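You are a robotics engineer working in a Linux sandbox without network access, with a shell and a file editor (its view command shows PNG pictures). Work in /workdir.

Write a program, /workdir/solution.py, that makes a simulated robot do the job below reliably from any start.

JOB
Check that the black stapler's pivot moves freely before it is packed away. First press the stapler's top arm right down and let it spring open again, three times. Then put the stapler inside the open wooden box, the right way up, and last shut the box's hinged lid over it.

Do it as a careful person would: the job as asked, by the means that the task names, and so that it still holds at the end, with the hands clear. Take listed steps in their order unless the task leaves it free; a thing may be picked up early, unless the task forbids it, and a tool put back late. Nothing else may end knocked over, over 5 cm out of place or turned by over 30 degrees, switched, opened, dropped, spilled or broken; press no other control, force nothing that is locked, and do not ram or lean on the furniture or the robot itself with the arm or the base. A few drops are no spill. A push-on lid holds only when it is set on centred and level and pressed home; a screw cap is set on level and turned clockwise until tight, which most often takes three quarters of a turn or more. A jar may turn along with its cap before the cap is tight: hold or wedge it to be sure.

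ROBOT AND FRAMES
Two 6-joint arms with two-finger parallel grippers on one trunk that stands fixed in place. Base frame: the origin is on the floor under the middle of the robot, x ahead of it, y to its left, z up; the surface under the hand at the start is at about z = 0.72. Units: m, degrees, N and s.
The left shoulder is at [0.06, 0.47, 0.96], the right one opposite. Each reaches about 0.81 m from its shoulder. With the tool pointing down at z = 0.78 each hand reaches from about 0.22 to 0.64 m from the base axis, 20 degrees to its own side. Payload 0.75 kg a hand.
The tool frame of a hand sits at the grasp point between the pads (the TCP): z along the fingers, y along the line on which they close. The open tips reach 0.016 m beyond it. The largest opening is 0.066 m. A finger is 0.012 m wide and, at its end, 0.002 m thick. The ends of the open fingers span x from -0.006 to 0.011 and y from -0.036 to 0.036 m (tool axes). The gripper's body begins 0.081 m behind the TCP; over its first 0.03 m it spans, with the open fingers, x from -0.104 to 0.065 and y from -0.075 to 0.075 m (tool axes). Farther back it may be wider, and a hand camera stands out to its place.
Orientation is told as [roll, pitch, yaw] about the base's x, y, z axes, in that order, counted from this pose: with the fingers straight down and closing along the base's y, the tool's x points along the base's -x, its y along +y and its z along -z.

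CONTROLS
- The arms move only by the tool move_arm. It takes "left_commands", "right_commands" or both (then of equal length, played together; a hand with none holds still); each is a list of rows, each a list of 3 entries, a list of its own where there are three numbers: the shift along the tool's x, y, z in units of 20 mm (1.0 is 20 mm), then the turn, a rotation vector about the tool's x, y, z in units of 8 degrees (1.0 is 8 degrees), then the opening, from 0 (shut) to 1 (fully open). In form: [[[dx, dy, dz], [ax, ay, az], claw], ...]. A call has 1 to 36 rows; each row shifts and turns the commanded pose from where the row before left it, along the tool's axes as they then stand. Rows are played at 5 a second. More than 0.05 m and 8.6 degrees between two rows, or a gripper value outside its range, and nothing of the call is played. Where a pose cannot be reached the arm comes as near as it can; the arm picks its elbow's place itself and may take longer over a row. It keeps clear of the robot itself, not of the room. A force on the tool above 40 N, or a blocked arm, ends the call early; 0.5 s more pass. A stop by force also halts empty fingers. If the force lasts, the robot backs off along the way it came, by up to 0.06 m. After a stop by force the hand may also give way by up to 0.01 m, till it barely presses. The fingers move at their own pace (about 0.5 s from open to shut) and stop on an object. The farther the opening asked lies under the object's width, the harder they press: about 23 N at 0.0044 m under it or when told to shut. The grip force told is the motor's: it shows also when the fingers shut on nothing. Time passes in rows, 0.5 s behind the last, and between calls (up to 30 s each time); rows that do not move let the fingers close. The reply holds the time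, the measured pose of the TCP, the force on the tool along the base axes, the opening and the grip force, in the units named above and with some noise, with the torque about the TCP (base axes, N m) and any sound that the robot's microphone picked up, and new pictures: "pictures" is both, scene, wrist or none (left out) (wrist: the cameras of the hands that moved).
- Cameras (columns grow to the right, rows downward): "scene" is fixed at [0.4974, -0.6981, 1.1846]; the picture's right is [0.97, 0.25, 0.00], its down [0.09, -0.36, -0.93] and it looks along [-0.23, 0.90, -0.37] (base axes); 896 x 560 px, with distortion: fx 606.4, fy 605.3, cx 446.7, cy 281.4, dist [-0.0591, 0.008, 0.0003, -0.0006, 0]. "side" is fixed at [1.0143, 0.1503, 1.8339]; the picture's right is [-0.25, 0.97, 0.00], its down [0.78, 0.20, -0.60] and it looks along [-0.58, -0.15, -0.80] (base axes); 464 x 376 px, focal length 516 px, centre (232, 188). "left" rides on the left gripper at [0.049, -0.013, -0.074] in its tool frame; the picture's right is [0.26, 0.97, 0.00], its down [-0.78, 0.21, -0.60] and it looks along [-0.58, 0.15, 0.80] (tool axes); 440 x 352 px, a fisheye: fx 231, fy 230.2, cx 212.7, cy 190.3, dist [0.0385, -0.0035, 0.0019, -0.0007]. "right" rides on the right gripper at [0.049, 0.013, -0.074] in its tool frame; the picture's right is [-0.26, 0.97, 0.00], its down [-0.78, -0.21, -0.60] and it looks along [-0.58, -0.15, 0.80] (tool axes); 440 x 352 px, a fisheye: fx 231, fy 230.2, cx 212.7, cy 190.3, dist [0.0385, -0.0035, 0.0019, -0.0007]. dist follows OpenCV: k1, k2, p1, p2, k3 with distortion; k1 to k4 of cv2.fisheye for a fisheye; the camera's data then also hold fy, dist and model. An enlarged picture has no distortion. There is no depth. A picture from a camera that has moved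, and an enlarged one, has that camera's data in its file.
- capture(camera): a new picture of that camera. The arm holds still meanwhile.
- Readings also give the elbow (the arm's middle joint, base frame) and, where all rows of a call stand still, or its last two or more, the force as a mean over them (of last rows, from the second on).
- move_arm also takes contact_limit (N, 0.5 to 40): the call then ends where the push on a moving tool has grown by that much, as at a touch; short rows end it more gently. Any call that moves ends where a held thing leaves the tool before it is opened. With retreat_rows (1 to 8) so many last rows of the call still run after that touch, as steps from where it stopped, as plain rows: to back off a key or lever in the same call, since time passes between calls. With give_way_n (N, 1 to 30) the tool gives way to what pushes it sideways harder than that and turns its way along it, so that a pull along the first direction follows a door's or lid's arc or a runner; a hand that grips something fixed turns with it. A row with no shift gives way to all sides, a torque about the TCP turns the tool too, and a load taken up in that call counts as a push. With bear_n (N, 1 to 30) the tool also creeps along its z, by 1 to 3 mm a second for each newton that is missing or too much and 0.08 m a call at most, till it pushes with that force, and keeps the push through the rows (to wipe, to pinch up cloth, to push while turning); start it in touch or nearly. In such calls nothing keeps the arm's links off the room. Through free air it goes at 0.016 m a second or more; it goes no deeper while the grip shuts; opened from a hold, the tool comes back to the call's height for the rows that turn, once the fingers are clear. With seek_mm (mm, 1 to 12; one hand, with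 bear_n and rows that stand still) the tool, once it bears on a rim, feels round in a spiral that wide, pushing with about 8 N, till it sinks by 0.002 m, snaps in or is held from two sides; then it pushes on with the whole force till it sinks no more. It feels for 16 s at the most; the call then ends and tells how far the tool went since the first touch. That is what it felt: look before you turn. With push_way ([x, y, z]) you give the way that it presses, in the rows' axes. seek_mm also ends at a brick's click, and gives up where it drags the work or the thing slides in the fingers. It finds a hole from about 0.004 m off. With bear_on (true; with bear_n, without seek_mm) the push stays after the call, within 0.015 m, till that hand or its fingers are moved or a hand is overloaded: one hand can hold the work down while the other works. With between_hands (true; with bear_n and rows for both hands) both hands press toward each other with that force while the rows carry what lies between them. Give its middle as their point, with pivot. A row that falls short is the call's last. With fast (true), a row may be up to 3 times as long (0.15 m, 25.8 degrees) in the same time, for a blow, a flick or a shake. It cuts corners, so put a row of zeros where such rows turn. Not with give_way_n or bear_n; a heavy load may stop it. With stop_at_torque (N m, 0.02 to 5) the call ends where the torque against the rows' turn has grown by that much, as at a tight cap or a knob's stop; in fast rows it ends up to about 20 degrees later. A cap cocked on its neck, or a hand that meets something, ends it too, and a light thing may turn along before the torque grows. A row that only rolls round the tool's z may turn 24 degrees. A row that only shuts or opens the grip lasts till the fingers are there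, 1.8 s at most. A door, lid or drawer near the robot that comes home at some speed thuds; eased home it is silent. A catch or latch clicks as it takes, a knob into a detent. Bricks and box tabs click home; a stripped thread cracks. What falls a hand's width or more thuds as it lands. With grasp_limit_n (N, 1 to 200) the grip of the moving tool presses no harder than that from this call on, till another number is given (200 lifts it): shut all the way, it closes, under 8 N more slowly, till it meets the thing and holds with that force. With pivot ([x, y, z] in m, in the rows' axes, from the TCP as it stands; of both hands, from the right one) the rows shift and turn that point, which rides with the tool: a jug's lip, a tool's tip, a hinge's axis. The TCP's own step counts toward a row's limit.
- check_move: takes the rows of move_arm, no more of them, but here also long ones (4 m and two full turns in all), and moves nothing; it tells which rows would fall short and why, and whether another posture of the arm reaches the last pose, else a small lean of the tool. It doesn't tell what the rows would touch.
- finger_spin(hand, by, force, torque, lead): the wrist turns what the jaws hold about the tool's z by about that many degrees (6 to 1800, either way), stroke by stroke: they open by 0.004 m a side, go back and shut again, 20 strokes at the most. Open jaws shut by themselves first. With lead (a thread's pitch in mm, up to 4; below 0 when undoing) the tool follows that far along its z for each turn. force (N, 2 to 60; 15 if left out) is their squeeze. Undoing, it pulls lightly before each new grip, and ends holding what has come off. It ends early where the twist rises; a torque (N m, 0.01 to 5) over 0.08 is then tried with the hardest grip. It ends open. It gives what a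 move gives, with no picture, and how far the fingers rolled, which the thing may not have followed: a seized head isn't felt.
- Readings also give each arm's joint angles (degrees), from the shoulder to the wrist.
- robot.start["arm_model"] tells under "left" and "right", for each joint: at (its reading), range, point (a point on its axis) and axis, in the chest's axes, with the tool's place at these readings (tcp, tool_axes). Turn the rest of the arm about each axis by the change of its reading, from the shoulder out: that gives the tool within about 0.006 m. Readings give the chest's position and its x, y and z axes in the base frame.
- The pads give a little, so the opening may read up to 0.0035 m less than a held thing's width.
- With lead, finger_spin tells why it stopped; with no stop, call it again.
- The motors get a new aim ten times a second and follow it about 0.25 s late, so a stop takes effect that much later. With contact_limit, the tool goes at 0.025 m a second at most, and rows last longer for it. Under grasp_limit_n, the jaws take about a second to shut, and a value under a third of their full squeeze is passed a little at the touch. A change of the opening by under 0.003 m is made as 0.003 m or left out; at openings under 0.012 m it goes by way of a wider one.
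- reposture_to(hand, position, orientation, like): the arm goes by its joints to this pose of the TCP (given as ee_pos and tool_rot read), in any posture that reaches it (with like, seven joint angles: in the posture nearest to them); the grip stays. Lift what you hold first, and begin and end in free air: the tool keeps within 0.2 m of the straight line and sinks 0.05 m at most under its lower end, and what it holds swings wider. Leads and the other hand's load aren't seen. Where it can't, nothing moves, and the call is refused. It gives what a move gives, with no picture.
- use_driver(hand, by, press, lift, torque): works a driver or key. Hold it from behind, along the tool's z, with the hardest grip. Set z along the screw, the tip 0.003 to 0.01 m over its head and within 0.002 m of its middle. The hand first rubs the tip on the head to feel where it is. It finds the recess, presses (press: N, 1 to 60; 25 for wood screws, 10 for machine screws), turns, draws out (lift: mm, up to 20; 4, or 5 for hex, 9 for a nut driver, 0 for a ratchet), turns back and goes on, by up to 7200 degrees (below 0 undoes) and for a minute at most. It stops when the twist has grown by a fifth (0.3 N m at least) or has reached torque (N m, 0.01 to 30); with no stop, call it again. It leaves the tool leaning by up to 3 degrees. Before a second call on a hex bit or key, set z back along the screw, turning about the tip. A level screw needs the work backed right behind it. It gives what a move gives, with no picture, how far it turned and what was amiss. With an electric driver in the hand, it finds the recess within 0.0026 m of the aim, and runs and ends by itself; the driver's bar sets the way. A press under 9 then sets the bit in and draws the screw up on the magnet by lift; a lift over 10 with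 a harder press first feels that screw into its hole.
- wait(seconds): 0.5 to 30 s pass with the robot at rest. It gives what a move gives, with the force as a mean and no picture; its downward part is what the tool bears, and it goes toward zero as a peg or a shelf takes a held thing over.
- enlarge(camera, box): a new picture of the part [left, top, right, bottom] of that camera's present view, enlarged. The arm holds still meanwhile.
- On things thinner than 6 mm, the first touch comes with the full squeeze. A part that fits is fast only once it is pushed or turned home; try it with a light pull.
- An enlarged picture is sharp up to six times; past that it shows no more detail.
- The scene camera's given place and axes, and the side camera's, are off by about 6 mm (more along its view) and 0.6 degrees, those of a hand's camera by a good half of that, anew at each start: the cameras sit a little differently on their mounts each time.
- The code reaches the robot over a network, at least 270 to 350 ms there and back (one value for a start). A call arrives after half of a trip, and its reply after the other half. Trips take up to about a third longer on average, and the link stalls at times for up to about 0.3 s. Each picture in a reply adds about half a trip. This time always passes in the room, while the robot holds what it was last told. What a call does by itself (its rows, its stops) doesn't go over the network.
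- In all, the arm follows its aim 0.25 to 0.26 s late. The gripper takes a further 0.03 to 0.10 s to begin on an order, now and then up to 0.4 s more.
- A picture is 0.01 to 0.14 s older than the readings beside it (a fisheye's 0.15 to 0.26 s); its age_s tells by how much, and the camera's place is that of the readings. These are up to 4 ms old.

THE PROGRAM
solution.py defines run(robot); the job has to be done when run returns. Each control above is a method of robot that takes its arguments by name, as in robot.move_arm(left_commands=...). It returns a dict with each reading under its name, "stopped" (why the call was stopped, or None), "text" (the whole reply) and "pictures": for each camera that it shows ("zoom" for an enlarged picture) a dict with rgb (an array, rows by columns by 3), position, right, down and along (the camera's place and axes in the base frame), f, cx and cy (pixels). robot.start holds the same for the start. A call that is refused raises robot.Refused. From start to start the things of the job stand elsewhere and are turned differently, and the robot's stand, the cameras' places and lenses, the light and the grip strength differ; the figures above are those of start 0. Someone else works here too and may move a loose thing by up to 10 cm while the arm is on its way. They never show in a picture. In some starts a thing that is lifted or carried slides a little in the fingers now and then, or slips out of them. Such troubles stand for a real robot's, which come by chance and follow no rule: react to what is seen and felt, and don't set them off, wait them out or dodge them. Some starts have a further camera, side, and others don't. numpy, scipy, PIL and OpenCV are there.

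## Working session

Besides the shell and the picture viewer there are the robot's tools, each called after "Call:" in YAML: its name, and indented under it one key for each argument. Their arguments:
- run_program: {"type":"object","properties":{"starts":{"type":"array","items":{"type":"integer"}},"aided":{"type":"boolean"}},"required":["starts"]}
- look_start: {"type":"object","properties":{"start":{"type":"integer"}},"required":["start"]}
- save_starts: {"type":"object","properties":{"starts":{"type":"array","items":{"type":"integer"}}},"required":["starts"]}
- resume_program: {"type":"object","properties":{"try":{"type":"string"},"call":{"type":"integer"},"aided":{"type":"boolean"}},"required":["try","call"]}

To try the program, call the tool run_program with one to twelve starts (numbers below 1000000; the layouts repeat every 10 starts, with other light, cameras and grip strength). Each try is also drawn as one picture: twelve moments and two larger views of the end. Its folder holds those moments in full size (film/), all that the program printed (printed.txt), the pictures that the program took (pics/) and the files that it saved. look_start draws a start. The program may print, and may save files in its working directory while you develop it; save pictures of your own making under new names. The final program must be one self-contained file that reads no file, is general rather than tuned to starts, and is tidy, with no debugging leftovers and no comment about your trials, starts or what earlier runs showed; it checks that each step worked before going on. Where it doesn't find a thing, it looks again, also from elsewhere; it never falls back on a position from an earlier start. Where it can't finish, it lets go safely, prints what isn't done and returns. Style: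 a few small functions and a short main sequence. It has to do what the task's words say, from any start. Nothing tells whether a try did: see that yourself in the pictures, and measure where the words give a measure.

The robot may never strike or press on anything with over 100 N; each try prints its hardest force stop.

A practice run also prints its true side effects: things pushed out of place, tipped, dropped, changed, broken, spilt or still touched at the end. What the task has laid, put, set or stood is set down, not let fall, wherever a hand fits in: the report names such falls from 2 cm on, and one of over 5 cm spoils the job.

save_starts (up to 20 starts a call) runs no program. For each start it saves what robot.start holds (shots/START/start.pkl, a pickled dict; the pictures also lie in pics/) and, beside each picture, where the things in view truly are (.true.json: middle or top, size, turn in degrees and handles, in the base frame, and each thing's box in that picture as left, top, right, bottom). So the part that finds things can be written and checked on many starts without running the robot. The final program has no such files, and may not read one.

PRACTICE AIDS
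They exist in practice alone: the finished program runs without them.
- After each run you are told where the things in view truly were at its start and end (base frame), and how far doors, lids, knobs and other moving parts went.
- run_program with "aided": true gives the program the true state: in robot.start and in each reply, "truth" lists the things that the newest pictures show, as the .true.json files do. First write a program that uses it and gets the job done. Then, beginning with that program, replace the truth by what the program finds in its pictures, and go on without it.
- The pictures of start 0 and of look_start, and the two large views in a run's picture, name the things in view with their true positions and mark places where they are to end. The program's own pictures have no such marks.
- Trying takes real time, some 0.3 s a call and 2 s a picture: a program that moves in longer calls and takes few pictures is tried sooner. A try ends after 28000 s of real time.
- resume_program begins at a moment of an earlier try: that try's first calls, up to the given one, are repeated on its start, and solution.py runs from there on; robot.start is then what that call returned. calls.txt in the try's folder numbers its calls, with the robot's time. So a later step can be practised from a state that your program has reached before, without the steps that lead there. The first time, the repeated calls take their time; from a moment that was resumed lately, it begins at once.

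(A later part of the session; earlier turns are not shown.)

```bash
cd /workdir; python3 - <<'E'
import pickle, numpy as np, json, glob, cv2
for s in range(20):
    d=pickle.load(open(f'shots/{s}/start.pkl','rb'))
    print('==',s, list(d['pictures']), d['left_ee_pos'], d['left_tool_rot'], d['right_ee_pos'], d['right_tool_rot'], d['chest position'], 'scene',d['pictures']['scene']['position'], d['pictures']['scene']['f'])
    seen={}
    for f in sorted(glob.glob(f'shots/{s}/pics/*.true.json')):
        for t in json.load(open(f))['things']:
            t.pop('box',None)
            seen[(t['name'],'top' in t)]=t
    for k,t in sorted(seen.items()):
        print('   ',{a:b for a,b in t.items() if a not in('tilt','moves')})
for c in ['scene','side','left','right']:
  for g in range(2):
    ims=[cv2.imread(f'shots/{s}/pics/000_{c}.png') for s in range(g*10,g*10+10)]
    if c=='scene':
        ims=[cv2.resize(i,(672,420),interpolation=cv2.INTER_AREA) for i in ims]+[np.zeros((420,672,3),np.uint8)]*2
        cv2.imwrite(f'm_{c}{g}.png',np.vstack([np.hstack(ims[i*3:i*3+3]) for i in range(4)]))
    else:
        ims+= [np.zeros_like(ims[0])]*2
        cv2.imwrite(f'm_{c}{g}.png',np.vstack([np.hstack(ims[i*4:i*4+4]) for i in range(3)]))
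E
```

```text
== 0 ['scene', 'right', 'left', 'side'] [0.4053, 0.2265, 1.0058] [0.5, 0.5, -0.1] [0.2785, -0.0799, 1.0711] [-0.7, 0.4, 0.1] [0.0, 0.0003, 0.9599] scene [ 0.4974 -0.6981  1.1846] 606.4
    {'name': 'block box', 'centre': [0.52, -0.011, 0.754], 'size': [0.14, 0.21, 0.068], 'yaw': -67.0, 'foot_top_z': [0.72, 0.788]}
    {'name': 'block box', 'top': [0.52, -0.011, 0.726], 'size': [0.124, 0.194], 'yaw': -67.0}
    {'name': 'block box lid', 'centre': [0.485, 0.073, 0.858], 'handles': [[0.472, 0.104, 0.899]], 'axis': [-0.92, -0.39, 0.0], 'pivot': [0.493, 0.054, 0.788], 'now': 104.0, 'shut_open': [0.0, 104.0]}
    {'name': 'eraser', 'centre': [0.432, 0.291, 0.726], 'size': [0.062, 0.022, 0.012], 'yaw': -135.0, 'foot_top_z': [0.72, 0.732]}
    {'name': 'stapler', 'centre': [0.322, 0.076, 0.736], 'size': [0.15, 0.038, 0.032], 'yaw': 26.0, 'foot_top_z': [0.72, 0.752]}
    {'name': 'stapler arm', 'centre': [0.323, 0.076, 0.761], 'handles': [[0.286, 0.058, 0.776]], 'axis': [0.44, -0.9, 0.0], 'pivot': [0.375, 0.102, 0.744], 'now': -0.0, 'shut_open': [0.0, 9.0]}
== 1 ['scene', 'right', 'left', 'side'] [0.3116, 0.2799, 1.128] [0.4, 0.5, 0.0] [0.3506, -0.0477, 1.0035] [-0.7, 0.4, 0.0] [0.0001, -0.0001, 0.9601] scene [ 0.3858 -0.6213  1.2136] 647.1
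    {'name': 'USB cable', 'centre': [0.53, -0.304, 0.722], 'corners': [[0.582, -0.316, 0.722], [0.537, -0.253, 0.722], [0.46, -0.293, 0.723], [0.525, -0.357, 0.722]], 'top_z': 0.723}
    {'name': 'USB cable connector', 'centre': [0.528, -0.293, 0.723], 'size': [0.025, 0.012, 0.006], 'yaw': 45.0, 'foot_top_z': [0.72, 0.726]}
    {'name': 'block box', 'centre': [0.489, 0.098, 0.754], 'size': [0.14, 0.21, 0.068], 'yaw': 178.0, 'foot_top_z': [0.72, 0.788]}
    {'name': 'block box', 'top': [0.489, 0.098, 0.726], 'size': [0.124, 0.194], 'yaw': 178.0}
    {'name': 'block box lid', 'centre': [0.581, 0.095, 0.858], 'handles': [[0.614, 0.094, 0.899]], 'axis': [0.03, 1.0, 0.0], 'pivot': [0.56, 0.095, 0.788], 'now': 104.0, 'shut_open': [0.0, 104.0]}
    {'name': 'eraser', 'centre': [0.352, 0.426, 0.726], 'size': [0.062, 0.022, 0.012], 'yaw': -135.0, 'foot_top_z': [0.72, 0.732]}
    {'name': 'stapler', 'centre': [0.286, 0.261, 0.736], 'size': [0.15, 0.038, 0.032], 'yaw': 29.0, 'foot_top_z': [0.72, 0.752]}
    {'name': 'stapler arm', 'centre': [0.288, 0.262, 0.761], 'handles': [[0.251, 0.241, 0.776]], 'axis': [0.49, -0.87, 0.0], 'pivot': [0.338, 0.29, 0.744], 'now': -0.0, 'shut_open': [0.0, 9.0]}
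== 2 ['scene', 'right', 'left', 'side'] [0.3962, 0.4708, 1.0556] [0.0, 0.5, -0.1] [0.3382, -0.4462, 1.0594] [0.1, 0.5, 0.1] [0.0, 0.0001, 0.9599] scene [0.3197 0.9182 1.1965] 713.6
    {'name': 'USB cable', 'centre': [0.16, -0.59, 0.722], 'corners': [[0.189, -0.635, 0.722], [0.201, -0.559, 0.722], [0.118, -0.532, 0.723], [0.119, -0.624, 0.722]], 'top_z': 0.723}
    {'name': 'USB cable connector', 'centre': [0.166, -0.58, 0.723], 'size': [0.025, 0.012, 0.006], 'yaw': 0.0, 'foot_top_z': [0.72, 0.726]}
    {'name': 'block box', 'centre': [0.291, -0.251, 0.754], 'size': [0.14, 0.21, 0.068], 'yaw': 178.0, 'foot_top_z': [0.72, 0.788]}
    {'name': 'block box', 'top': [0.291, -0.251, 0.726], 'size': [0.124, 0.194], 'yaw': 178.0}
    {'name': 'block box lid', 'centre': [0.383, -0.254, 0.858], 'handles': [[0.416, -0.255, 0.899]], 'axis': [0.03, 1.0, 0.0], 'pivot': [0.361, -0.253, 0.788], 'now': 104.0, 'shut_open': [0.0, 104.0]}
    {'name': 'ream of paper', 'centre': [0.47, -0.68, 0.746], 'size': [0.3, 0.212, 0.052], 'yaw': 170.0, 'foot_top_z': [0.72, 0.772]}
    {'name': 'stapler', 'centre': [0.275, -0.085, 0.736], 'size': [0.15, 0.038, 0.032], 'yaw': -166.0, 'foot_top_z': [0.72, 0.752]}
    {'name': 'stapler arm', 'centre': [0.274, -0.085, 0.761], 'handles': [[0.314, -0.075, 0.776]], 'axis': [-0.25, 0.97, 0.0], 'pivot': [0.218, -0.1, 0.744], 'now': -0.0, 'shut_open': [0.0, 9.0]}
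== 3 ['scene', 'right', 'left', 'side'] [0.3862, 0.316, 1.0417] [0.1, 0.5, -0.1] [0.3518, -0.0393, 1.0046] [-0.6, 0.4, 0.0] [-0.0, 0.0002, 0.9601] scene [ 0.7342 -0.6423  1.1151] 638.2
    {'name': 'USB cable', 'centre': [0.53, -0.304, 0.722], 'corners': [[0.582, -0.316, 0.722], [0.537, -0.253, 0.722], [0.46, -0.293, 0.723], [0.525, -0.357, 0.722]], 'top_z': 0.723}
    {'name': 'USB cable connector', 'centre': [0.528, -0.293, 0.723], 'size': [0.025, 0.012, 0.006], 'yaw': 45.0, 'foot_top_z': [0.72, 0.726]}
    {'name': 'block box', 'centre': [0.601, 0.086, 0.754], 'size': [0.14, 0.21, 0.068], 'yaw': -104.0, 'foot_top_z': [0.72, 0.788]}
    {'name': 'block box', 'top': [0.601, 0.086, 0.726], 'size': [0.124, 0.194], 'yaw': -104.0}
    {'name': 'block box lid', 'centre': [0.623, 0.176, 0.858], 'handles': [[0.63, 0.208, 0.899]], 'axis': [-0.97, 0.23, 0.0], 'pivot': [0.618, 0.155, 0.788], 'now': 104.0, 'shut_open': [0.0, 104.0]}
    {'name': 'eraser', 'centre': [0.448, 0.378, 0.726], 'size': [0.062, 0.022, 0.012], 'yaw': -135.0, 'foot_top_z': [0.72, 0.732]}
    {'name': 'stapler', 'centre': [0.289, 0.183, 0.736], 'size': [0.15, 0.038, 0.032], 'yaw': 32.0, 'foot_top_z': [0.72, 0.752]}
    {'name': 'stapler arm', 'centre': [0.29, 0.184, 0.761], 'handles': [[0.255, 0.162, 0.776]], 'axis': [0.53, -0.85, 0.0], 'pivot': [0.339, 0.215, 0.744], 'now': -0.0, 'shut_open': [0.0, 9.0]}
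== 4 ['scene', 'right', 'left', 'side'] [0.3688, 0.3296, 1.0333] [0.3, 0.5, 0.0] [0.2866, -0.0445, 1.0691] [-0.6, 0.4, 0.1] [0.0001, -0.0001, 0.9599] scene [ 0.718  -0.5599  1.0807] 580.8
    {'name': 'block box', 'centre': [0.468, 0.04, 0.754], 'size': [0.14, 0.21, 0.068], 'yaw': -109.0, 'foot_top_z': [0.72, 0.788]}
    {'name': 'block box', 'top': [0.468, 0.04, 0.726], 'size': [0.124, 0.194], 'yaw': -109.0}
    {'name': 'block box lid', 'centre': [0.498, 0.126, 0.858], 'handles': [[0.509, 0.158, 0.899]], 'axis': [-0.95, 0.32, 0.0], 'pivot': [0.491, 0.106, 0.788], 'now': 104.0, 'shut_open': [0.0, 104.0]}
    {'name': 'eraser', 'centre': [0.447, 0.376, 0.726], 'size': [0.062, 0.022, 0.012], 'yaw': -135.0, 'foot_top_z': [0.72, 0.732]}
    {'name': 'stapler', 'centre': [0.247, 0.247, 0.736], 'size': [0.15, 0.038, 0.032], 'yaw': -147.0, 'foot_top_z': [0.72, 0.752]}
    {'name': 'stapler arm', 'centre': [0.246, 0.247, 0.761], 'handles': [[0.281, 0.269, 0.776]], 'axis': [-0.54, 0.84, 0.0], 'pivot': [0.198, 0.216, 0.744], 'now': -0.0, 'shut_open': [0.0, 9.0]}
== 5 ['scene', 'right', 'left', 'side'] [0.3631, 0.2081, 1.0585] [0.4, 0.4, 0.0] [0.2775, -0.0838, 1.0519] [-0.8, 0.4, 0.1] [0.0002, -0.0001, 0.9598] scene [ 1.0975 -0.0991  1.0862] 611.0
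    {'name': 'block box', 'centre': [0.482, -0.061, 0.754], 'size': [0.14, 0.21, 0.068], 'yaw': -117.0, 'foot_top_z': [0.72, 0.788]}
    {'name': 'block box', 'top': [0.482, -0.061, 0.726], 'size': [0.124, 0.194], 'yaw': -117.0}
    {'name': 'block box lid', 'centre': [0.524, 0.021, 0.858], 'handles': [[0.539, 0.051, 0.899]], 'axis': [-0.89, 0.45, 0.0], 'pivot': [0.514, 0.002, 0.788], 'now': 104.0, 'shut_open': [0.0, 104.0]}
    {'name': 'eraser', 'centre': [0.441, 0.229, 0.726], 'size': [0.062, 0.022, 0.012], 'yaw': -135.0, 'foot_top_z': [0.72, 0.732]}
    {'name': 'stapler', 'centre': [0.317, 0.186, 0.736], 'size': [0.15, 0.038, 0.032], 'yaw': -136.0, 'foot_top_z': [0.72, 0.752]}
    {'name': 'stapler arm', 'centre': [0.316, 0.185, 0.761], 'handles': [[0.346, 0.214, 0.776]], 'axis': [-0.69, 0.73, 0.0], 'pivot': [0.275, 0.145, 0.744], 'now': -0.0, 'shut_open': [0.0, 9.0]}
== 6 ['scene', 'right', 'left', 'side'] [0.3077, 0.1757, 1.0924] [0.4, 0.3, -0.1] [0.3327, -0.1204, 1.0047] [-0.6, 0.4, 0.1] [-0.0002, -0.0, 0.9601] scene [1.168  0.1571 1.0729] 638.4
    {'name': 'block box', 'centre': [0.561, -0.072, 0.754], 'size': [0.14, 0.21, 0.068], 'yaw': -57.0, 'foot_top_z': [0.72, 0.788]}
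    {'name': 'block box', 'top': [0.561, -0.072, 0.726], 'size': [0.124, 0.194], 'yaw': -57.0}
    {'name': 'block box lid', 'centre': [0.511, 0.005, 0.858], 'handles': [[0.493, 0.033, 0.899]], 'axis': [-0.84, -0.54, 0.0], 'pivot': [0.523, -0.013, 0.788], 'now': 104.0, 'shut_open': [0.0, 104.0]}
    {'name': 'stapler', 'centre': [0.362, 0.129, 0.736], 'size': [0.15, 0.038, 0.032], 'yaw': -96.0, 'foot_top_z': [0.72, 0.752]}
    {'name': 'stapler arm', 'centre': [0.362, 0.127, 0.761], 'handles': [[0.366, 0.168, 0.776]], 'axis': [-0.99, 0.1, 0.0], 'pivot': [0.356, 0.07, 0.744], 'now': -0.0, 'shut_open': [0.0, 9.0]}
== 7 ['scene', 'right', 'left', 'side'] [0.3657, 0.2033, 1.0416] [0.4, 0.5, 0.0] [0.3267, -0.1376, 1.035] [-0.6, 0.5, 0.1] [-0.0001, -0.0, 0.9601] scene [0.1321 1.0716 1.116 ] 713.6
    {'name': 'USB cable', 'centre': [0.53, -0.304, 0.722], 'corners': [[0.582, -0.316, 0.722], [0.537, -0.253, 0.722], [0.46, -0.293, 0.723], [0.525, -0.357, 0.722]], 'top_z': 0.723}
    {'name': 'USB cable connector', 'centre': [0.528, -0.293, 0.723], 'size': [0.025, 0.012, 0.006], 'yaw': 45.0, 'foot_top_z': [0.72, 0.726]}
    {'name': 'block box', 'centre': [0.438, -0.034, 0.754], 'size': [0.14, 0.21, 0.068], 'yaw': -139.0, 'foot_top_z': [0.72, 0.788]}
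    {'name': 'block box', 'top': [0.438, -0.034, 0.726], 'size': [0.124, 0.194], 'yaw': -139.0}
    {'name': 'block box lid', 'centre': [0.507, 0.027, 0.858], 'handles': [[0.532, 0.049, 0.899]], 'axis': [-0.66, 0.75, 0.0], 'pivot': [0.491, 0.013, 0.788], 'now': 104.0, 'shut_open': [0.0, 104.0]}
    {'name': 'eraser', 'centre': [0.363, 0.293, 0.726], 'size': [0.062, 0.022, 0.012], 'yaw': -135.0, 'foot_top_z': [0.72, 0.732]}
    {'name': 'stapler', 'centre': [0.368, 0.124, 0.736], 'size': [0.15, 0.038, 0.032], 'yaw': -148.0, 'foot_top_z': [0.72, 0.752]}
    {'name': 'stapler arm', 'centre': [0.367, 0.123, 0.761], 'handles': [[0.402, 0.145, 0.776]], 'axis': [-0.52, 0.85, 0.0], 'pivot': [0.318, 0.093, 0.744], 'now': -0.0, 'shut_open': [0.0, 9.0]}
== 8 ['scene', 'right', 'left', 'side'] [0.3351, 0.2502, 1.0898] [0.4, 0.6, -0.1] [0.3342, -0.1168, 1.0054] [-0.5, 0.5, 0.0] [-0.0001, 0.0002, 0.96] scene [ 0.8135 -0.8958  1.3141] 713.6
    {'name': 'USB cable', 'centre': [0.601, -0.304, 0.722], 'corners': [[0.653, -0.316, 0.722], [0.608, -0.253, 0.722], [0.531, -0.293, 0.723], [0.596, -0.357, 0.722]], 'top_z': 0.723}
    {'name': 'USB cable connector', 'centre': [0.598, -0.293, 0.723], 'size': [0.025, 0.012, 0.006], 'yaw': 45.0, 'foot_top_z': [0.72, 0.726]}
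    {'name': 'block box', 'centre': [0.478, 0.007, 0.754], 'size': [0.14, 0.21, 0.068], 'yaw': -158.0, 'foot_top_z': [0.72, 0.788]}
    {'name': 'block box', 'top': [0.478, 0.007, 0.726], 'size': [0.124, 0.194], 'yaw': -158.0}
    {'name': 'block box lid', 'centre': [0.563, 0.041, 0.858], 'handles': [[0.594, 0.053, 0.899]], 'axis': [-0.37, 0.93, 0.0], 'pivot': [0.544, 0.033, 0.788], 'now': 104.0, 'shut_open': [0.0, 104.0]}
    {'name': 'eraser', 'centre': [0.444, 0.404, 0.726], 'size': [0.062, 0.022, 0.012], 'yaw': -135.0, 'foot_top_z': [0.72, 0.732]}
    {'name': 'stapler', 'centre': [0.299, 0.153, 0.736], 'size': [0.15, 0.038, 0.032], 'yaw': -174.0, 'foot_top_z': [0.72, 0.752]}
    {'name': 'stapler arm', 'centre': [0.298, 0.153, 0.761], 'handles': [[0.339, 0.158, 0.776]], 'axis': [-0.11, 0.99, 0.0], 'pivot': [0.24, 0.147, 0.744], 'now': -0.0, 'shut_open': [0.0, 9.0]}
== 9 ['scene', 'right', 'left', 'side'] [0.2942, 0.1975, 1.1204] [0.5, 0.4, 0.0] [0.3443, -0.0815, 1.0044] [-0.6, 0.6, 0.1] [0.0, 0.0, 0.9601] scene [ 1.0354 -0.1946  1.1334] 606.5
    {'name': 'USB cable', 'centre': [0.601, -0.304, 0.722], 'corners': [[0.653, -0.316, 0.722], [0.608, -0.253, 0.722], [0.531, -0.293, 0.723], [0.596, -0.357, 0.722]], 'top_z': 0.723}
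    {'name': 'USB cable connector', 'centre': [0.598, -0.293, 0.723], 'size': [0.025, 0.012, 0.006], 'yaw': 45.0, 'foot_top_z': [0.72, 0.726]}
    {'name': 'block box', 'centre': [0.467, -0.015, 0.754], 'size': [0.14, 0.21, 0.068], 'yaw': -116.0, 'foot_top_z': [0.72, 0.788]}
    {'name': 'block box', 'top': [0.467, -0.015, 0.726], 'size': [0.124, 0.194], 'yaw': -116.0}
    {'name': 'block box lid', 'centre': [0.508, 0.068, 0.858], 'handles': [[0.523, 0.097, 0.899]], 'axis': [-0.9, 0.44, 0.0], 'pivot': [0.499, 0.048, 0.788], 'now': 104.0, 'shut_open': [0.0, 104.0]}
    {'name': 'eraser', 'centre': [0.453, 0.312, 0.726], 'size': [0.062, 0.022, 0.012], 'yaw': -135.0, 'foot_top_z': [0.72, 0.732]}
    {'name': 'stapler', 'centre': [0.327, 0.13, 0.736], 'size': [0.15, 0.038, 0.032], 'yaw': -2.0, 'foot_top_z': [0.72, 0.752]}
    {'name': 'stapler arm', 'centre': [0.328, 0.13, 0.761], 'handles': [[0.287, 0.131, 0.776]], 'axis': [-0.03, -1.0, 0.0], 'pivot': [0.386, 0.128, 0.744], 'now': -0.0, 'shut_open': [0.0, 9.0]}
== 10 ['scene', 'right', 'left', 'side'] [0.309, 0.1739, 1.0986] [0.5, 0.3, -0.1] [0.3323, -0.1214, 1.0055] [-0.5, 0.4, 0.1] [0.0001, -0.0, 0.9599] scene [ 1.0146 -0.8046  1.3145] 713.6
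    {'name': 'USB cable', 'centre': [0.566, -0.339, 0.722], 'corners': [[0.618, -0.351, 0.722], [0.573, -0.288, 0.722], [0.495, -0.328, 0.723], [0.56, -0.392, 0.722]], 'top_z': 0.723}
    {'name': 'USB cable connector', 'centre': [0.563, -0.329, 0.723], 'size': [0.025, 0.012, 0.006], 'yaw': 45.0, 'foot_top_z': [0.72, 0.726]}
    {'name': 'block box', 'centre': [0.52, -0.011, 0.754], 'size': [0.14, 0.21, 0.068], 'yaw': -67.0, 'foot_top_z': [0.72, 0.788]}
    {'name': 'block box', 'top': [0.52, -0.011, 0.726], 'size': [0.124, 0.194], 'yaw': -67.0}
    {'name': 'block box lid', 'centre': [0.485, 0.073, 0.858], 'handles': [[0.472, 0.104, 0.899]], 'axis': [-0.92, -0.39, 0.0], 'pivot': [0.493, 0.054, 0.788], 'now': 104.0, 'shut_open': [0.0, 104.0]}
    {'name': 'eraser', 'centre': [0.432, 0.291, 0.726], 'size': [0.062, 0.022, 0.012], 'yaw': -135.0, 'foot_top_z': [0.72, 0.732]}
    {'name': 'stapler', 'centre': [0.322, 0.076, 0.736], 'size': [0.15, 0.038, 0.032], 'yaw': 26.0, 'foot_top_z': [0.72, 0.752]}
    {'name': 'stapler arm', 'centre': [0.323, 0.076, 0.761], 'handles': [[0.286, 0.058, 0.776]], 'axis': [0.44, -0.9, 0.0], 'pivot': [0.375, 0.102, 0.744], 'now': -0.0, 'shut_open': [0.0, 9.0]}
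== 11 ['scene', 'right', 'left', 'side'] [0.3573, 0.3078, 1.0962] [0.3, 0.5, -0.1] [0.3525, -0.0327, 1.0035] [-0.7, 0.5, 0.1] [0.0001, -0.0, 0.96] scene [ 0.8563 -0.4282  1.1749] 607.3
    {'name': 'USB cable', 'centre': [0.53, -0.304, 0.722], 'corners': [[0.582, -0.316, 0.722], [0.537, -0.253, 0.722], [0.46, -0.293, 0.723], [0.525, -0.357, 0.722]], 'top_z': 0.723}
    {'name': 'USB cable connector', 'centre': [0.528, -0.293, 0.723], 'size': [0.025, 0.012, 0.006], 'yaw': 45.0, 'foot_top_z': [0.72, 0.726]}
    {'name': 'block box', 'centre': [0.489, 0.098, 0.754], 'size': [0.14, 0.21, 0.068], 'yaw': 178.0, 'foot_top_z': [0.72, 0.788]}
    {'name': 'block box', 'top': [0.489, 0.098, 0.726], 'size': [0.124, 0.194], 'yaw': 178.0}
    {'name': 'block box lid', 'centre': [0.581, 0.095, 0.858], 'handles': [[0.614, 0.094, 0.899]], 'axis': [0.03, 1.0, 0.0], 'pivot': [0.56, 0.095, 0.788], 'now': 104.0, 'shut_open': [0.0, 104.0]}
    {'name': 'eraser', 'centre': [0.352, 0.426, 0.726], 'size': [0.062, 0.022, 0.012], 'yaw': -135.0, 'foot_top_z': [0.72, 0.732]}
    {'name': 'stapler', 'centre': [0.286, 0.261, 0.736], 'size': [0.15, 0.038, 0.032], 'yaw': 29.0, 'foot_top_z': [0.72, 0.752]}
    {'name': 'stapler arm', 'centre': [0.288, 0.262, 0.761], 'handles': [[0.251, 0.241, 0.776]], 'axis': [0.49, -0.87, 0.0], 'pivot': [0.338, 0.29, 0.744], 'now': -0.0, 'shut_open': [0.0, 9.0]}
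== 12 ['scene', 'right', 'left', 'side'] [0.2902, -0.007, 1.0029] [0.9, 0.3, -0.1] [0.2909, -0.3582, 1.1021] [0.0, 0.4, 0.1] [0.0002, 0.0001, 0.96] scene [0.7335 0.327  1.1975] 661.8
    {'name': 'block box', 'centre': [0.291, -0.251, 0.754], 'size': [0.14, 0.21, 0.068], 'yaw': 178.0, 'foot_top_z': [0.72, 0.788]}
    {'name': 'block box', 'top': [0.291, -0.251, 0.726], 'size': [0.124, 0.194], 'yaw': 178.0}
    {'name': 'block box lid', 'centre': [0.383, -0.254, 0.858], 'handles': [[0.416, -0.255, 0.899]], 'axis': [0.03, 1.0, 0.0], 'pivot': [0.361, -0.253, 0.788], 'now': 104.0, 'shut_open': [0.0, 104.0]}
    {'name': 'eraser', 'centre': [0.55, -0.018, 0.726], 'size': [0.062, 0.022, 0.012], 'yaw': -180.0, 'foot_top_z': [0.72, 0.732]}
    {'name': 'stapler', 'centre': [0.275, -0.085, 0.736], 'size': [0.15, 0.038, 0.032], 'yaw': -166.0, 'foot_top_z': [0.72, 0.752]}
    {'name': 'stapler arm', 'centre': [0.274, -0.085, 0.761], 'handles': [[0.314, -0.075, 0.776]], 'axis': [-0.25, 0.97, 0.0], 'pivot': [0.218, -0.1, 0.744], 'now': -0.0, 'shut_open': [0.0, 9.0]}
== 13 ['scene', 'right', 'left', 'side'] [0.3473, 0.2963, 1.0791] [0.2, 0.4, -0.1] [0.3477, -0.0663, 1.0045] [-0.6, 0.4, 0.1] [-0.0001, -0.0, 0.96] scene [ 1.1137 -0.1503  1.2511] 639.0
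    {'name': 'USB cable', 'centre': [0.53, -0.304, 0.722], 'corners': [[0.582, -0.316, 0.722], [0.537, -0.253, 0.722], [0.46, -0.293, 0.723], [0.525, -0.357, 0.722]], 'top_z': 0.723}
    {'name': 'USB cable connector', 'centre': [0.528, -0.293, 0.723], 'size': [0.025, 0.012, 0.006], 'yaw': 45.0, 'foot_top_z': [0.72, 0.726]}
    {'name': 'block box', 'centre': [0.601, 0.086, 0.754], 'size': [0.14, 0.21, 0.068], 'yaw': -104.0, 'foot_top_z': [0.72, 0.788]}
    {'name': 'block box', 'top': [0.601, 0.086, 0.726], 'size': [0.124, 0.194], 'yaw': -104.0}
    {'name': 'block box lid', 'centre': [0.623, 0.176, 0.858], 'handles': [[0.63, 0.208, 0.899]], 'axis': [-0.97, 0.24, 0.0], 'pivot': [0.618, 0.155, 0.788], 'now': 104.0, 'shut_open': [0.0, 104.0]}
    {'name': 'eraser', 'centre': [0.448, 0.378, 0.726], 'size': [0.062, 0.022, 0.012], 'yaw': -135.0, 'foot_top_z': [0.72, 0.732]}
    {'name': 'stapler', 'centre': [0.289, 0.183, 0.736], 'size': [0.15, 0.038, 0.032], 'yaw': 32.0, 'foot_top_z': [0.72, 0.752]}
    {'name': 'stapler arm', 'centre': [0.29, 0.184, 0.761], 'handles': [[0.255, 0.162, 0.776]], 'axis': [0.53, -0.85, 0.0], 'pivot': [0.339, 0.215, 0.744], 'now': -0.0, 'shut_open': [0.0, 9.0]}
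== 14 ['scene', 'right', 'left', 'side'] [0.2857, 0.2104, 1.1205] [0.4, 0.3, 0.0] [0.3521, -0.0335, 1.0036] [-0.7, 0.5, 0.1] [-0.0002, 0.0001, 0.9599] scene [0.0299 0.8051 1.0904] 632.1
    {'name': 'USB cable', 'centre': [0.53, -0.304, 0.722], 'corners': [[0.582, -0.316, 0.722], [0.537, -0.253, 0.722], [0.46, -0.293, 0.723], [0.525, -0.357, 0.722]], 'top_z': 0.723}
    {'name': 'USB cable connector', 'centre': [0.528, -0.293, 0.723], 'size': [0.025, 0.012, 0.006], 'yaw': 45.0, 'foot_top_z': [0.72, 0.726]}
    {'name': 'block box', 'centre': [0.468, 0.04, 0.754], 'size': [0.14, 0.21, 0.068], 'yaw': -109.0, 'foot_top_z': [0.72, 0.788]}
    {'name': 'block box', 'top': [0.468, 0.04, 0.726], 'size': [0.124, 0.194], 'yaw': -109.0}
    {'name': 'block box lid', 'centre': [0.498, 0.127, 0.858], 'handles': [[0.509, 0.158, 0.899]], 'axis': [-0.95, 0.32, 0.0], 'pivot': [0.491, 0.106, 0.788], 'now': 104.0, 'shut_open': [0.0, 104.0]}
    {'name': 'stapler', 'centre': [0.247, 0.248, 0.736], 'size': [0.15, 0.038, 0.032], 'yaw': -147.0, 'foot_top_z': [0.72, 0.752]}
    {'name': 'stapler arm', 'centre': [0.246, 0.247, 0.761], 'handles': [[0.281, 0.269, 0.776]], 'axis': [-0.54, 0.84, 0.0], 'pivot': [0.198, 0.216, 0.744], 'now': -0.0, 'shut_open': [0.0, 9.0]}
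== 15 ['scene', 'right', 'left', 'side'] [0.3232, 0.1448, 1.0454] [0.5, 0.3, 0.0] [0.3413, -0.0923, 1.0041] [-0.7, 0.5, 0.1] [-0.0, 0.0001, 0.9601] scene [1.0831 0.0821 1.1689] 687.5
    {'name': 'USB cable connector', 'centre': [0.593, -0.301, 0.723], 'size': [0.025, 0.012, 0.006], 'yaw': -135.0, 'foot_top_z': [0.72, 0.726]}
    {'name': 'block box', 'centre': [0.482, -0.061, 0.754], 'size': [0.14, 0.21, 0.068], 'yaw': -117.0, 'foot_top_z': [0.72, 0.788]}
    {'name': 'block box', 'top': [0.482, -0.061, 0.726], 'size': [0.124, 0.194], 'yaw': -117.0}
    {'name': 'block box lid', 'centre': [0.524, 0.021, 0.858], 'handles': [[0.539, 0.051, 0.899]], 'axis': [-0.89, 0.45, 0.0], 'pivot': [0.514, 0.002, 0.788], 'now': 104.0, 'shut_open': [0.0, 104.0]}
    {'name': 'eraser', 'centre': [0.441, 0.229, 0.726], 'size': [0.062, 0.022, 0.012], 'yaw': -135.0, 'foot_top_z': [0.72, 0.732]}
    {'name': 'stapler', 'centre': [0.317, 0.186, 0.736], 'size': [0.15, 0.038, 0.032], 'yaw': -137.0, 'foot_top_z': [0.72, 0.752]}
    {'name': 'stapler arm', 'centre': [0.316, 0.185, 0.761], 'handles': [[0.347, 0.214, 0.776]], 'axis': [-0.69, 0.73, 0.0], 'pivot': [0.275, 0.145, 0.744], 'now': -0.0, 'shut_open': [0.0, 9.0]}
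== 16 ['scene', 'right', 'left', 'side'] [0.3312, 0.1251, 1.006] [0.5, 0.3, -0.1] [0.3359, -0.1108, 1.0047] [-0.6, 0.4, 0.1] [0.0, -0.0, 0.96] scene [1.1356 0.2384 1.1409] 647.0
    {'name': 'block box', 'centre': [0.561, -0.072, 0.754], 'size': [0.14, 0.21, 0.068], 'yaw': -57.0, 'foot_top_z': [0.72, 0.788]}
    {'name': 'block box', 'top': [0.561, -0.072, 0.726], 'size': [0.124, 0.194], 'yaw': -57.0}
    {'name': 'block box lid', 'centre': [0.511, 0.005, 0.858], 'handles': [[0.493, 0.033, 0.899]], 'axis': [-0.84, -0.54, 0.0], 'pivot': [0.523, -0.013, 0.788], 'now': 104.0, 'shut_open': [0.0, 104.0]}
    {'name': 'eraser', 'centre': [0.522, 0.327, 0.726], 'size': [0.062, 0.022, 0.012], 'yaw': -135.0, 'foot_top_z': [0.72, 0.732]}
    {'name': 'stapler', 'centre': [0.362, 0.129, 0.736], 'size': [0.15, 0.038, 0.032], 'yaw': -96.0, 'foot_top_z': [0.72, 0.752]}
    {'name': 'stapler arm', 'centre': [0.362, 0.127, 0.761], 'handles': [[0.366, 0.168, 0.776]], 'axis': [-0.99, 0.1, 0.0], 'pivot': [0.356, 0.07, 0.744], 'now': -0.0, 'shut_open': [0.0, 9.0]}
== 17 ['scene', 'right', 'left', 'side'] [0.4059, 0.2238, 1.0056] [0.3, 0.5, -0.1] [0.3224, -0.1467, 1.0653] [-0.6, 0.4, 0.1] [-0.0, -0.0001, 0.96] scene [0.2854 0.0511 1.6811] 713.6
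    {'name': 'USB cable', 'centre': [0.53, -0.304, 0.722], 'corners': [[0.582, -0.316, 0.722], [0.537, -0.253, 0.722], [0.46, -0.293, 0.723], [0.525, -0.357, 0.722]], 'top_z': 0.723}
    {'name': 'USB cable connector', 'centre': [0.528, -0.293, 0.723], 'size': [0.025, 0.012, 0.006], 'yaw': 45.0, 'foot_top_z': [0.72, 0.726]}
    {'name': 'block box', 'centre': [0.438, -0.034, 0.754], 'size': [0.14, 0.21, 0.068], 'yaw': -139.0, 'foot_top_z': [0.72, 0.788]}
    {'name': 'block box', 'top': [0.438, -0.034, 0.726], 'size': [0.124, 0.194], 'yaw': -139.0}
    {'name': 'block box lid', 'centre': [0.507, 0.027, 0.858], 'handles': [[0.532, 0.049, 0.899]], 'axis': [-0.66, 0.75, 0.0], 'pivot': [0.491, 0.013, 0.788], 'now': 104.0, 'shut_open': [0.0, 104.0]}
    {'name': 'eraser', 'centre': [0.363, 0.293, 0.726], 'size': [0.062, 0.022, 0.012], 'yaw': -135.0, 'foot_top_z': [0.72, 0.732]}
    {'name': 'stapler', 'centre': [0.368, 0.124, 0.736], 'size': [0.15, 0.038, 0.032], 'yaw': -148.0, 'foot_top_z': [0.72, 0.752]}
    {'name': 'stapler arm', 'centre': [0.367, 0.123, 0.761], 'handles': [[0.402, 0.145, 0.776]], 'axis': [-0.52, 0.85, 0.0], 'pivot': [0.318, 0.093, 0.744], 'now': -0.0, 'shut_open': [0.0, 9.0]}
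== 18 ['scene', 'right', 'left', 'side'] [0.2982, 0.1913, 1.0999] [0.4, 0.4, 0.0] [0.3467, -0.0712, 1.0051] [-0.6, 0.4, 0.0] [-0.0002, -0.0001, 0.96] scene [0.2277 0.7605 1.254 ] 649.2
    {'name': 'USB cable', 'centre': [0.601, -0.304, 0.722], 'corners': [[0.653, -0.316, 0.722], [0.608, -0.253, 0.722], [0.531, -0.293, 0.723], [0.596, -0.357, 0.722]], 'top_z': 0.723}
    {'name': 'USB cable connector', 'centre': [0.598, -0.293, 0.723], 'size': [0.025, 0.012, 0.006], 'yaw': 45.0, 'foot_top_z': [0.72, 0.726]}
    {'name': 'block box', 'centre': [0.478, 0.007, 0.754], 'size': [0.14, 0.21, 0.068], 'yaw': -158.0, 'foot_top_z': [0.72, 0.788]}
    {'name': 'block box', 'top': [0.478, 0.007, 0.726], 'size': [0.124, 0.194], 'yaw': -158.0}
    {'name': 'block box lid', 'centre': [0.563, 0.041, 0.858], 'handles': [[0.594, 0.053, 0.899]], 'axis': [-0.37, 0.93, 0.0], 'pivot': [0.544, 0.033, 0.788], 'now': 104.0, 'shut_open': [0.0, 104.0]}
    {'name': 'stapler', 'centre': [0.299, 0.153, 0.736], 'size': [0.15, 0.038, 0.032], 'yaw': -174.0, 'foot_top_z': [0.72, 0.752]}
    {'name': 'stapler arm', 'centre': [0.298, 0.153, 0.761], 'handles': [[0.339, 0.158, 0.776]], 'axis': [-0.11, 0.99, 0.0], 'pivot': [0.24, 0.147, 0.744], 'now': -0.0, 'shut_open': [0.0, 9.0]}
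== 19 ['scene', 'right', 'left', 'side'] [0.3016, 0.1857, 1.0862] [0.4, 0.4, -0.1] [0.3352, -0.1133, 1.0293] [-0.4, 0.4, 0.0] [-0.0001, -0.0, 0.9601] scene [ 0.9518 -0.3125  1.2239] 605.4
    {'name': 'USB cable', 'centre': [0.601, -0.304, 0.722], 'corners': [[0.653, -0.316, 0.722], [0.608, -0.253, 0.722], [0.531, -0.293, 0.723], [0.596, -0.357, 0.722]], 'top_z': 0.723}
    {'name': 'USB cable connector', 'centre': [0.598, -0.293, 0.723], 'size': [0.025, 0.012, 0.006], 'yaw': 45.0, 'foot_top_z': [0.72, 0.726]}
    {'name': 'block box', 'centre': [0.467, -0.015, 0.754], 'size': [0.14, 0.21, 0.068], 'yaw': -116.0, 'foot_top_z': [0.72, 0.788]}
    {'name': 'block box', 'top': [0.467, -0.015, 0.726], 'size': [0.124, 0.194], 'yaw': -116.0}
    {'name': 'block box lid', 'centre': [0.508, 0.067, 0.858], 'handles': [[0.523, 0.097, 0.899]], 'axis': [-0.9, 0.44, 0.0], 'pivot': [0.499, 0.048, 0.788], 'now': 104.0, 'shut_open': [0.0, 104.0]}
    {'name': 'eraser', 'centre': [0.453, 0.312, 0.726], 'size': [0.062, 0.022, 0.012], 'yaw': -135.0, 'foot_top_z': [0.72, 0.732]}
    {'name': 'stapler', 'centre': [0.327, 0.13, 0.736], 'size': [0.15, 0.038, 0.032], 'yaw': -2.0, 'foot_top_z': [0.72, 0.752]}
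    {'name': 'stapler arm', 'centre': [0.328, 0.13, 0.761], 'handles': [[0.287, 0.131, 0.776]], 'axis': [-0.03, -1.0, 0.0], 'pivot': [0.386, 0.128, 0.744], 'now': -0.0, 'shut_open': [0.0, 9.0]}
```

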